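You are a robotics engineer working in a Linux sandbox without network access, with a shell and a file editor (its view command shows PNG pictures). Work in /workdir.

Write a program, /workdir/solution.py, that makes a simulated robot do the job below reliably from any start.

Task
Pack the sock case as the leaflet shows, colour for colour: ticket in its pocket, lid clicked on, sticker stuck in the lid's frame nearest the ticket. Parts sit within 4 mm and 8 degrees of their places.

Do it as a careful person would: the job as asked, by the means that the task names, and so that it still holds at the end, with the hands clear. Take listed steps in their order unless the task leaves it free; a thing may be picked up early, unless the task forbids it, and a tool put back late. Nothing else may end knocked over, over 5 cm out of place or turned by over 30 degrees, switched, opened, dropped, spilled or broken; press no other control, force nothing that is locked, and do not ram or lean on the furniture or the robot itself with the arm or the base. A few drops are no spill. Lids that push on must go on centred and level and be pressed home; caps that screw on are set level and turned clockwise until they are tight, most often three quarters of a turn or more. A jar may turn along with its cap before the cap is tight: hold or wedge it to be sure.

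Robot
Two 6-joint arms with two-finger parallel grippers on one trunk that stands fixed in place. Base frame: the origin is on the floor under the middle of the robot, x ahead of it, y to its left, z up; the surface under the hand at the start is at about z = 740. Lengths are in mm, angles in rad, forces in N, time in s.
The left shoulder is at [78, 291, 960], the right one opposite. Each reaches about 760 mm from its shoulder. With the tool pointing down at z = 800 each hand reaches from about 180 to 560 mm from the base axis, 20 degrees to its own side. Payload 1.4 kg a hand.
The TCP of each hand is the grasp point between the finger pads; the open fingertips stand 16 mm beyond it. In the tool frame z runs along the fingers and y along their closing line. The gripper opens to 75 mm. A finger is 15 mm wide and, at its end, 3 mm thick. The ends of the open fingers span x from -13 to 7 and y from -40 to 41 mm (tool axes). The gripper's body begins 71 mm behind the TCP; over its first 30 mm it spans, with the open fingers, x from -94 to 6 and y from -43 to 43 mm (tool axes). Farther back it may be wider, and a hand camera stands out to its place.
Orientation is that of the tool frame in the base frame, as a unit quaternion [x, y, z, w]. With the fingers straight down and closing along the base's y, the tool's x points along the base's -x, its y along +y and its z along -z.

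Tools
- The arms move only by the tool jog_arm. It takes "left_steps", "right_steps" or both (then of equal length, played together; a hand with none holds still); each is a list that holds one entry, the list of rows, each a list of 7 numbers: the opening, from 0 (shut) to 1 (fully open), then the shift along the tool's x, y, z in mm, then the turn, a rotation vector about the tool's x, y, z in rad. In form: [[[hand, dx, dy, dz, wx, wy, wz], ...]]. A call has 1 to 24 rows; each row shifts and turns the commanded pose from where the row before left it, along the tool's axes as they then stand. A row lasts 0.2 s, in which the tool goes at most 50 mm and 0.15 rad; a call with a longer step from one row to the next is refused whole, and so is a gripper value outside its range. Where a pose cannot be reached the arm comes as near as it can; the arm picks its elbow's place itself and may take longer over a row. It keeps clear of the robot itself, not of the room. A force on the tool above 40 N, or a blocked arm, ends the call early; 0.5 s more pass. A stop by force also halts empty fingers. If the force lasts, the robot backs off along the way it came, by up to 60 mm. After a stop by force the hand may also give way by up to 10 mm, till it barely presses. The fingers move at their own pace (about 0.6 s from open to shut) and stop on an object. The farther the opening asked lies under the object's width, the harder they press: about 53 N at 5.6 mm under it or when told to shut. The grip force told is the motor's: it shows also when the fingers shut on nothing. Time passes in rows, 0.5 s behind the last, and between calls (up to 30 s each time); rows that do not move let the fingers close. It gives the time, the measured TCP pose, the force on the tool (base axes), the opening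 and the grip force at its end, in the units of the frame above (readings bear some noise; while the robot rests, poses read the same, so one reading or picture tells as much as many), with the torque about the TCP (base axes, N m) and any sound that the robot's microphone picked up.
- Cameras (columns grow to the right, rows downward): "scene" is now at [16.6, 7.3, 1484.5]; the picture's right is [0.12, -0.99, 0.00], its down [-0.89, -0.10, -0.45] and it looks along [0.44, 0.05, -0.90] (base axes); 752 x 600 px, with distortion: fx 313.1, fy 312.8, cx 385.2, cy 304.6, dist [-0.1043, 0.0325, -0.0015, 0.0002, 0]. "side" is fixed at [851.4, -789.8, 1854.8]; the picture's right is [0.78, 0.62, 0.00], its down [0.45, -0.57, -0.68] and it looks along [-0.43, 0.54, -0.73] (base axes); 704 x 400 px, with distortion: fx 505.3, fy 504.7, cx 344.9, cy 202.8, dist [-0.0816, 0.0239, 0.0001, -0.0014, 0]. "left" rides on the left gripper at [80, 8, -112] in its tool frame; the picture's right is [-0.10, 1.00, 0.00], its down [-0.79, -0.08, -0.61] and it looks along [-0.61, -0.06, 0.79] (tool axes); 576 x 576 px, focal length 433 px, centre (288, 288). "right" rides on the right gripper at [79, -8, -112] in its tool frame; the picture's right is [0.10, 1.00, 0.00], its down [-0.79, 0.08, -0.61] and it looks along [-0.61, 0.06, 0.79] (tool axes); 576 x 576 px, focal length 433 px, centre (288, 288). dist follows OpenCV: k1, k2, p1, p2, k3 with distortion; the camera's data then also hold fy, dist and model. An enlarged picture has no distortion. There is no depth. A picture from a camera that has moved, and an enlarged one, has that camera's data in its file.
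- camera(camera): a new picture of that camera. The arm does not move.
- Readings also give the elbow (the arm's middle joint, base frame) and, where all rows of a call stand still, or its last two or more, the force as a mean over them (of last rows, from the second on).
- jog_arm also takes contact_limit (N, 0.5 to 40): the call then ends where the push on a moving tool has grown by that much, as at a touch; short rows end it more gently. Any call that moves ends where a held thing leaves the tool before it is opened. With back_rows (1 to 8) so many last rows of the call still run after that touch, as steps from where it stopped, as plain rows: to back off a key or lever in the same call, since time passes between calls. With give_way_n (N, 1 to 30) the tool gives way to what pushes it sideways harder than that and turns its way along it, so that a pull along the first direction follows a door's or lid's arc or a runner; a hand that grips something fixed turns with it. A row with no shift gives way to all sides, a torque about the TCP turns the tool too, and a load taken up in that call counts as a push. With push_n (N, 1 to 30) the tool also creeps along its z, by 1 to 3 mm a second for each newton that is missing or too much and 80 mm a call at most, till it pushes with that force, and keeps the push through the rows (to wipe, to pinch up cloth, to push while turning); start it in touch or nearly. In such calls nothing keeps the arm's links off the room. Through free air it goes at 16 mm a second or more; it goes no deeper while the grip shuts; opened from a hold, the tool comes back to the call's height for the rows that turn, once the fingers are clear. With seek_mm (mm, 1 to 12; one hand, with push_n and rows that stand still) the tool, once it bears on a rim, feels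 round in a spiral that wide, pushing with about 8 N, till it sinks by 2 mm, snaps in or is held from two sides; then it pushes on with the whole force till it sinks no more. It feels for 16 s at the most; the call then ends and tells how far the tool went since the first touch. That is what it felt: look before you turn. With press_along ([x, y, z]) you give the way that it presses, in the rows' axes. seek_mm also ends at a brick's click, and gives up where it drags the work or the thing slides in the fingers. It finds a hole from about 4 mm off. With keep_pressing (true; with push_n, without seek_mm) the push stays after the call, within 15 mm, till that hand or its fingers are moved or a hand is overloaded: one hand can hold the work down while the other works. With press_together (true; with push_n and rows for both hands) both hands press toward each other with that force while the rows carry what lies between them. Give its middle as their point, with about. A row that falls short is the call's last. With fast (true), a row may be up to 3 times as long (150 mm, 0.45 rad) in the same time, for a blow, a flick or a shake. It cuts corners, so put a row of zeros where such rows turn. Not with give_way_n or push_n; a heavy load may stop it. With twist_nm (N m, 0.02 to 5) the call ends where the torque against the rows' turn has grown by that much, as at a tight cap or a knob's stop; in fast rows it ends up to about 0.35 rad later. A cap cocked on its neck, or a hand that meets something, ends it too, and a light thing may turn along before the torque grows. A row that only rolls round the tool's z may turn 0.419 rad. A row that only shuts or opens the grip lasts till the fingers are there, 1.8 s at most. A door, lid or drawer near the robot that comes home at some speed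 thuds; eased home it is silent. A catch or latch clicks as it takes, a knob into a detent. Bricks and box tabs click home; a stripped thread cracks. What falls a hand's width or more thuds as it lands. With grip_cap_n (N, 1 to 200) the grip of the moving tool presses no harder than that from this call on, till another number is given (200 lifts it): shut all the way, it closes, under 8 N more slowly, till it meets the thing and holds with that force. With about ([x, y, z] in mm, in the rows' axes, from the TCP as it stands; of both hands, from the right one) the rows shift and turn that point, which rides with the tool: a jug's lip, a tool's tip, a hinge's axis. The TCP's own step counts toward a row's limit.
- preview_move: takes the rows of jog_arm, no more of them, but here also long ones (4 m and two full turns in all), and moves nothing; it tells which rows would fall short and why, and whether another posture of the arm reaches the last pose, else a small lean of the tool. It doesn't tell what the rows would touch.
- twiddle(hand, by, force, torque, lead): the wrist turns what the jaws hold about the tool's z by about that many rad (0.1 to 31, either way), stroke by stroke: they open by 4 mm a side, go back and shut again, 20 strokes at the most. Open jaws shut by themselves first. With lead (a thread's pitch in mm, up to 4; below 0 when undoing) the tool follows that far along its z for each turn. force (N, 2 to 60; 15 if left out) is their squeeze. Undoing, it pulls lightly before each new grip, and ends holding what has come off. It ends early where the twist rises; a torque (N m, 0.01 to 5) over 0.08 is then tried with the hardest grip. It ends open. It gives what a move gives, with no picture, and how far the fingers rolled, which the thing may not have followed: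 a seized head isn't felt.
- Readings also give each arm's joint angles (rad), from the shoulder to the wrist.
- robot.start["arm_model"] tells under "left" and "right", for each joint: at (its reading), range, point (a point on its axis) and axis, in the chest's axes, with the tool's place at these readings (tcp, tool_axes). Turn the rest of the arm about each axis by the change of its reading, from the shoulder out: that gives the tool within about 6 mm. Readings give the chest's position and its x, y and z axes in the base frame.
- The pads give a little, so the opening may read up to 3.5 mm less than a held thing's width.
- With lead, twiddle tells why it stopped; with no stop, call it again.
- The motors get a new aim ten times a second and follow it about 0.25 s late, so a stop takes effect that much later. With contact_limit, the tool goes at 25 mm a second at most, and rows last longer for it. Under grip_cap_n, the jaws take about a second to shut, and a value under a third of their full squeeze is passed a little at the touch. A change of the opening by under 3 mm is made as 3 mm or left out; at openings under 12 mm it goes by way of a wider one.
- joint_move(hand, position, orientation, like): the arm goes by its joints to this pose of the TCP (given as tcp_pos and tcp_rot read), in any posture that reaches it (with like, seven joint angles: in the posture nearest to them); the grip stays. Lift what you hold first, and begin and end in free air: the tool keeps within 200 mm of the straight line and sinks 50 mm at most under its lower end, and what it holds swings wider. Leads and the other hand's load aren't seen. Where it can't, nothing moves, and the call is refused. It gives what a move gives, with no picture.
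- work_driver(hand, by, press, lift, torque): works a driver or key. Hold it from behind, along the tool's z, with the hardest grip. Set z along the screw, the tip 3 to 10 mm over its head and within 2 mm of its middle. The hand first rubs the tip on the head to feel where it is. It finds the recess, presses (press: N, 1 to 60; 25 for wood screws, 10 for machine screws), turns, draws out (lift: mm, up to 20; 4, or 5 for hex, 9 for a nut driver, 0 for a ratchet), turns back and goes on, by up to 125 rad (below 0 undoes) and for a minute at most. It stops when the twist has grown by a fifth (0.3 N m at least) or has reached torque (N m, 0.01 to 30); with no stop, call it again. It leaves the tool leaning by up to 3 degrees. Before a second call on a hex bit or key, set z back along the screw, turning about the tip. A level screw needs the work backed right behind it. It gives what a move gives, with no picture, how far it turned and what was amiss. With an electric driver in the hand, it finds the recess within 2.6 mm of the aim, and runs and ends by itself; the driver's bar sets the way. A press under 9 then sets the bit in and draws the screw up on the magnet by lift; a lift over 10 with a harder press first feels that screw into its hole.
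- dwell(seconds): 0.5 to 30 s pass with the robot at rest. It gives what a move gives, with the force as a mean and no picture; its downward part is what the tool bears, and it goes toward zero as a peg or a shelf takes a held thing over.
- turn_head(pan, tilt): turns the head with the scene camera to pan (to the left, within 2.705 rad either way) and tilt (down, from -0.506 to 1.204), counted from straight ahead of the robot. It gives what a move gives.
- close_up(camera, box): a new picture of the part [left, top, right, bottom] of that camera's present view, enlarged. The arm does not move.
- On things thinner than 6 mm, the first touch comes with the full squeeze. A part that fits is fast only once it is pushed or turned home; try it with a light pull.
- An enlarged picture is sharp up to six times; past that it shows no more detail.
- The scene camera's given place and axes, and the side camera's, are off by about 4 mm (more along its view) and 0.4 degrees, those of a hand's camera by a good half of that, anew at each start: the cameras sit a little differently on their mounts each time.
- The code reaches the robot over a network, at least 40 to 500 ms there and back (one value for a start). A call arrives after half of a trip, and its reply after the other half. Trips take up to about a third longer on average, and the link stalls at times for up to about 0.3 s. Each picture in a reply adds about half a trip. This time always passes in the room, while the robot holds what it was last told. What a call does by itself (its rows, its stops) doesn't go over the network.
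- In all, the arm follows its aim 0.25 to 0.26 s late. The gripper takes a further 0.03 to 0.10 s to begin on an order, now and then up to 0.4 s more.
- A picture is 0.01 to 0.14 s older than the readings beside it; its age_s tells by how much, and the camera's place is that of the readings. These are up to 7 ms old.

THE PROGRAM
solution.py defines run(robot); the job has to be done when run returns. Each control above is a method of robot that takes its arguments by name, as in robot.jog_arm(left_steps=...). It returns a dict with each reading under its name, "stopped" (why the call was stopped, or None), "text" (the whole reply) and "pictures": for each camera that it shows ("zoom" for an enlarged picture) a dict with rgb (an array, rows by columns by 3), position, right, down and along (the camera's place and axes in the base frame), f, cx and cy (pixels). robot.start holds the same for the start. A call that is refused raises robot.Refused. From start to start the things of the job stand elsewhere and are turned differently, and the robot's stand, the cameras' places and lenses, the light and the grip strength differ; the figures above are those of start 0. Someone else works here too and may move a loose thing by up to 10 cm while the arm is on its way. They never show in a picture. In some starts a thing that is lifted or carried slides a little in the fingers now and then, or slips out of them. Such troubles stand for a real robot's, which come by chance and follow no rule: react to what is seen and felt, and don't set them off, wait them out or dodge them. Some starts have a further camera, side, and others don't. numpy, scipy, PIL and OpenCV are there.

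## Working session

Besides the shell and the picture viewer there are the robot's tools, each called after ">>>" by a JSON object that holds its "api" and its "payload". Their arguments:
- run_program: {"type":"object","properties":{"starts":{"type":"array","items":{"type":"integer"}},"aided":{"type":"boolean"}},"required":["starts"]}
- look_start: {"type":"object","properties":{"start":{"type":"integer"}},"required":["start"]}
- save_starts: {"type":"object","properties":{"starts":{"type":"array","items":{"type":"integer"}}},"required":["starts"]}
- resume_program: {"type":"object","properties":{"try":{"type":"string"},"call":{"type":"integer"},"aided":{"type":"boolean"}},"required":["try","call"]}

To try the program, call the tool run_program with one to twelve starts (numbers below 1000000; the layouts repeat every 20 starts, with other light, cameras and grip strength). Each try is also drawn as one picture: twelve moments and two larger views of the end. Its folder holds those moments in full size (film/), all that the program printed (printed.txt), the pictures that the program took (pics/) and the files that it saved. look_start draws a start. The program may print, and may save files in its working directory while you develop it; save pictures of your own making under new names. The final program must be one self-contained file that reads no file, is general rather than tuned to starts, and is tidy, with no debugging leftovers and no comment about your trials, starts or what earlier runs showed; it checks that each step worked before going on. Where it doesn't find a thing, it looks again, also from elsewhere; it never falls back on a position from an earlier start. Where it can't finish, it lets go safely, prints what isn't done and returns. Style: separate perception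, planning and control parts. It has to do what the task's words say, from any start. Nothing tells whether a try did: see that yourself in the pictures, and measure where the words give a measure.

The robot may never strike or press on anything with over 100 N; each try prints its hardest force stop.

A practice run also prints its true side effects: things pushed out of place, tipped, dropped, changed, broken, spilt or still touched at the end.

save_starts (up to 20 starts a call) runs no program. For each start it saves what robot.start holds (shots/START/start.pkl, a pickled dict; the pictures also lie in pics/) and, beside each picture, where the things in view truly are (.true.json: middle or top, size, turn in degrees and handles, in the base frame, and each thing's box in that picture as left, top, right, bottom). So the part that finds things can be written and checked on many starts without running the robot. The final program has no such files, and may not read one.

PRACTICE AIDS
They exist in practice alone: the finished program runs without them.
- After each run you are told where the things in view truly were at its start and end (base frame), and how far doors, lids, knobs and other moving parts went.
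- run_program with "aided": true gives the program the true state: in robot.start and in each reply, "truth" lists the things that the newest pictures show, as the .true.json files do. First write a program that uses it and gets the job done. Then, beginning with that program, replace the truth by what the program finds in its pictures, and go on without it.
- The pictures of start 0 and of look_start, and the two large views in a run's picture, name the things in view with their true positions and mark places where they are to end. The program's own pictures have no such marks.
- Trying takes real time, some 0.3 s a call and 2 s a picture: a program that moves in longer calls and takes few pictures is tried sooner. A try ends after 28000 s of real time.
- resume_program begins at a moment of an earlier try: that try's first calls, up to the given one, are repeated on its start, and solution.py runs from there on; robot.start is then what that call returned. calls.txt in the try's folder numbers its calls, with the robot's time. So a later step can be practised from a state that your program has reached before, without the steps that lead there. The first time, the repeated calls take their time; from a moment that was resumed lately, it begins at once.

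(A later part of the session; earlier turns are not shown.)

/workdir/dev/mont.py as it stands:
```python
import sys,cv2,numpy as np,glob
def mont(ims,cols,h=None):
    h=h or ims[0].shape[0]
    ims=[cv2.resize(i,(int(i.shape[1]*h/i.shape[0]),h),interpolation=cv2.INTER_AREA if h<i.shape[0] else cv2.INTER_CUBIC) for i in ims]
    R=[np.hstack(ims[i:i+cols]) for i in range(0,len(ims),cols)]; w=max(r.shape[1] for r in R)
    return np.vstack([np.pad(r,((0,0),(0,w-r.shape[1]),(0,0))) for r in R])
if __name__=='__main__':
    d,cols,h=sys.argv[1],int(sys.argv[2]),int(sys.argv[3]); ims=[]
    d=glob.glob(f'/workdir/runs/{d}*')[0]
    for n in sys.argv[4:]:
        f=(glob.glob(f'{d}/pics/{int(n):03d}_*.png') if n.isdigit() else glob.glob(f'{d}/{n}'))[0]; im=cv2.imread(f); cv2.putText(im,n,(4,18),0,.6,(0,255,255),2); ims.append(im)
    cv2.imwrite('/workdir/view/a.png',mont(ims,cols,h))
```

>>> {"api": "run_program", "payload": {"starts": [139,141]}}

```text
start 139: the program ran to its end; ended at 1962 s after 875 calls; force stops 0; side effects: none; picture: runs/056_start139/film.png
truly, at the start (base frame, mm): long divider middle [346.0, -310.0, 774.0], turned -90.0 degrees; long divider middle [321.0, -310.0, 774.0], turned -90.0 degrees; short divider middle [296.0, -310.0, 774.0], turned -90.0 degrees; short divider middle [271.0, -310.0, 774.0], turned -90.0 degrees; short divider middle [246.0, -310.0, 774.0], turned -90.0 degrees; pink ticket middle [221.0, -310.0, 786.0], turned -90.0 degrees; teal rolled face cloth middle [320.0, 246.0, 782.0], turned -90.0 degrees; white rolled face cloth middle [618.0, 251.0, 763.0], turned -90.0 degrees; white rolled face cloth middle [344.0, 428.0, 782.0], turned -168.0 degrees; teal rolled face cloth middle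 [250.0, 282.0, 782.0], turned -119.0 degrees; red sock roll middle [415.0, 246.0, 782.0], turned 98.0 degrees; yellow sock roll middle [359.0, 169.0, 782.0], turned -59.0 degrees; red sock roll middle [433.0, 407.0, 782.0], turned -4.0 degrees; yellow sock roll middle [399.0, 315.0, 782.0], turned 177.0 degrees; black sock roll middle [458.0, 163.0, 782.0], turned -164.0 degrees; black sock roll middle [273.0, 178.0, 782.0], turned 152.0 degrees
truly, at the end (base frame, mm): long divider middle [486.0, -9.0, 774.0], turned 90.0 degrees; long divider middle [428.0, -9.0, 774.0], turned 90.0 degrees; short divider middle [456.0, 48.0, 774.0], turned 0.0 degrees; short divider middle [456.0, -10.0, 774.0], turned 0.0 degrees; short divider middle [457.0, -67.0, 774.0], turned 0.0 degrees; pink ticket middle [352.0, -9.0, 786.0], turned -90.0 degrees; teal rolled face cloth middle [514.0, 77.0, 786.0], turned -105.0 degrees; white rolled face cloth middle [516.0, -36.0, 786.0], turned -162.0 degrees; white rolled face cloth middle [515.0, 22.0, 786.0], turned 102.0 degrees; teal rolled face cloth middle [514.0, -95.0, 786.0], turned -90.0 degrees; red sock roll middle [456.0, -38.0, 786.0], turned 67.0 degrees; yellow sock roll middle [458.0, -95.0, 786.0], turned -91.0 degrees; red sock roll middle [455.0, 78.0, 786.0], turned -51.0 degrees; yellow sock roll middle [457.0, 19.0, 786.0], turned 132.0 degrees; black sock roll middle [398.0, 20.0, 786.0], turned 166.0 degrees; black sock roll middle [397.0, 79.0, 786.0], turned 152.0 degrees
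The case is packed.

start 141: the program ran to its end; ended at 2315 s after 988 calls; force stops 0; side effects: none; picture: runs/056_start141/film.png
truly, at the start (base frame, mm): long divider middle [446.0, -210.0, 774.0], turned -90.0 degrees; long divider middle [421.0, -210.0, 774.0], turned -90.0 degrees; short divider middle [396.0, -210.0, 774.0], turned -90.0 degrees; short divider middle [371.0, -210.0, 774.0], turned -90.0 degrees; short divider middle [346.0, -210.0, 774.0], turned -90.0 degrees; pink ticket middle [321.0, -210.0, 786.0], turned -90.0 degrees; teal rolled face cloth middle [402.0, 335.0, 782.0], turned -88.0 degrees; white rolled face cloth middle [623.0, 337.0, 782.0], turned -26.0 degrees; white rolled face cloth middle [610.0, 510.0, 782.0], turned 4.0 degrees; teal rolled face cloth middle [371.0, 425.0, 782.0], turned -115.0 degrees; red sock roll middle [341.0, 313.0, 782.0], turned -3.0 degrees; yellow sock roll middle [575.0, 430.0, 782.0], turned -89.0 degrees; red sock roll middle [493.0, 519.0, 782.0], turned -7.0 degrees; yellow sock roll middle [505.0, 369.0, 782.0], turned 73.0 degrees; black sock roll middle [610.0, 264.0, 782.0], turned -74.0 degrees; black sock roll middle [397.0, 236.0, 782.0], turned -100.0 degrees
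truly, at the end (base frame, mm): long divider middle [562.0, 62.0, 774.0], turned -97.0 degrees; long divider middle [504.0, 68.0, 774.0], turned -97.0 degrees; short divider middle [540.0, 123.0, 774.0], turned -7.0 degrees; short divider middle [533.0, 65.0, 774.0], turned 173.0 degrees; short divider middle [526.0, 8.0, 774.0], turned 175.0 degrees; pink ticket middle [425.0, 80.0, 786.0], turned -97.0 degrees; teal rolled face cloth middle [598.0, 144.0, 786.0], turned -100.0 degrees; white rolled face cloth middle [584.0, 30.0, 786.0], turned -57.0 degrees; white rolled face cloth middle [592.0, 86.0, 786.0], turned 4.0 degrees; teal rolled face cloth middle [579.0, -27.0, 786.0], turned 157.0 degrees; red sock roll middle [541.0, 151.0, 786.0], turned -19.0 degrees; yellow sock roll middle [536.0, 94.0, 786.0], turned -70.0 degrees; red sock roll middle [529.0, 38.0, 786.0], turned -94.0 degrees; yellow sock roll middle [522.0, -22.0, 786.0], turned 89.0 degrees; black sock roll middle [476.0, 102.0, 786.0], turned -44.0 degrees; black sock roll middle [485.0, 158.0, 786.0], turned -97.0 degrees
Working on a black roll in its cell: the left arm was stopped: stopped in row 6 (left hand): the held thing left the tool; the commanded pose is now the measured one
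Working on the lid clicked on: the right arm was stopped: stopped in row 2 (right hand): the arm was blocked; the commanded pose is now the measured one
The case is packed.
```

```bash
cd /workdir && python3 dev/ends.py 056
```

```text
056_start139 lid 0.86 sticker 1.00 off [-1.1  1.3] -0.6 deg | ['The case is packed.'] 0
056_start141 lid 0.44 sticker 0.81 off [ 0.4 -0.7] -0.1 deg | ['The case is packed.'] 2
```

View /workdir/view/a.png

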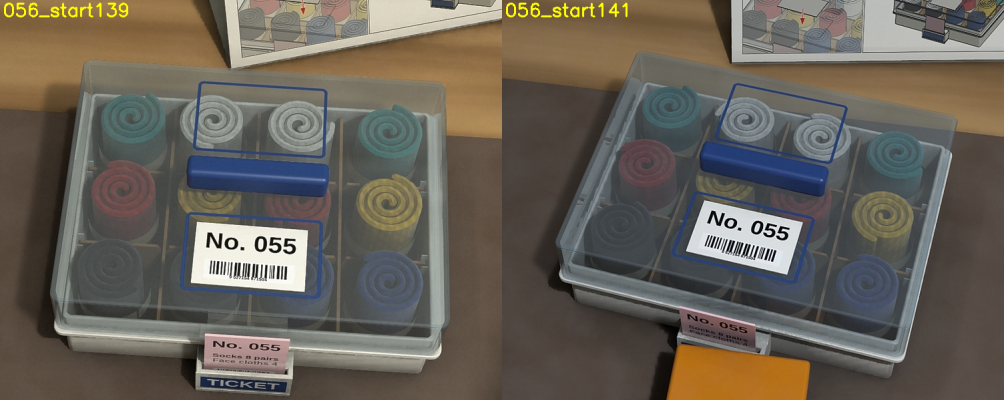

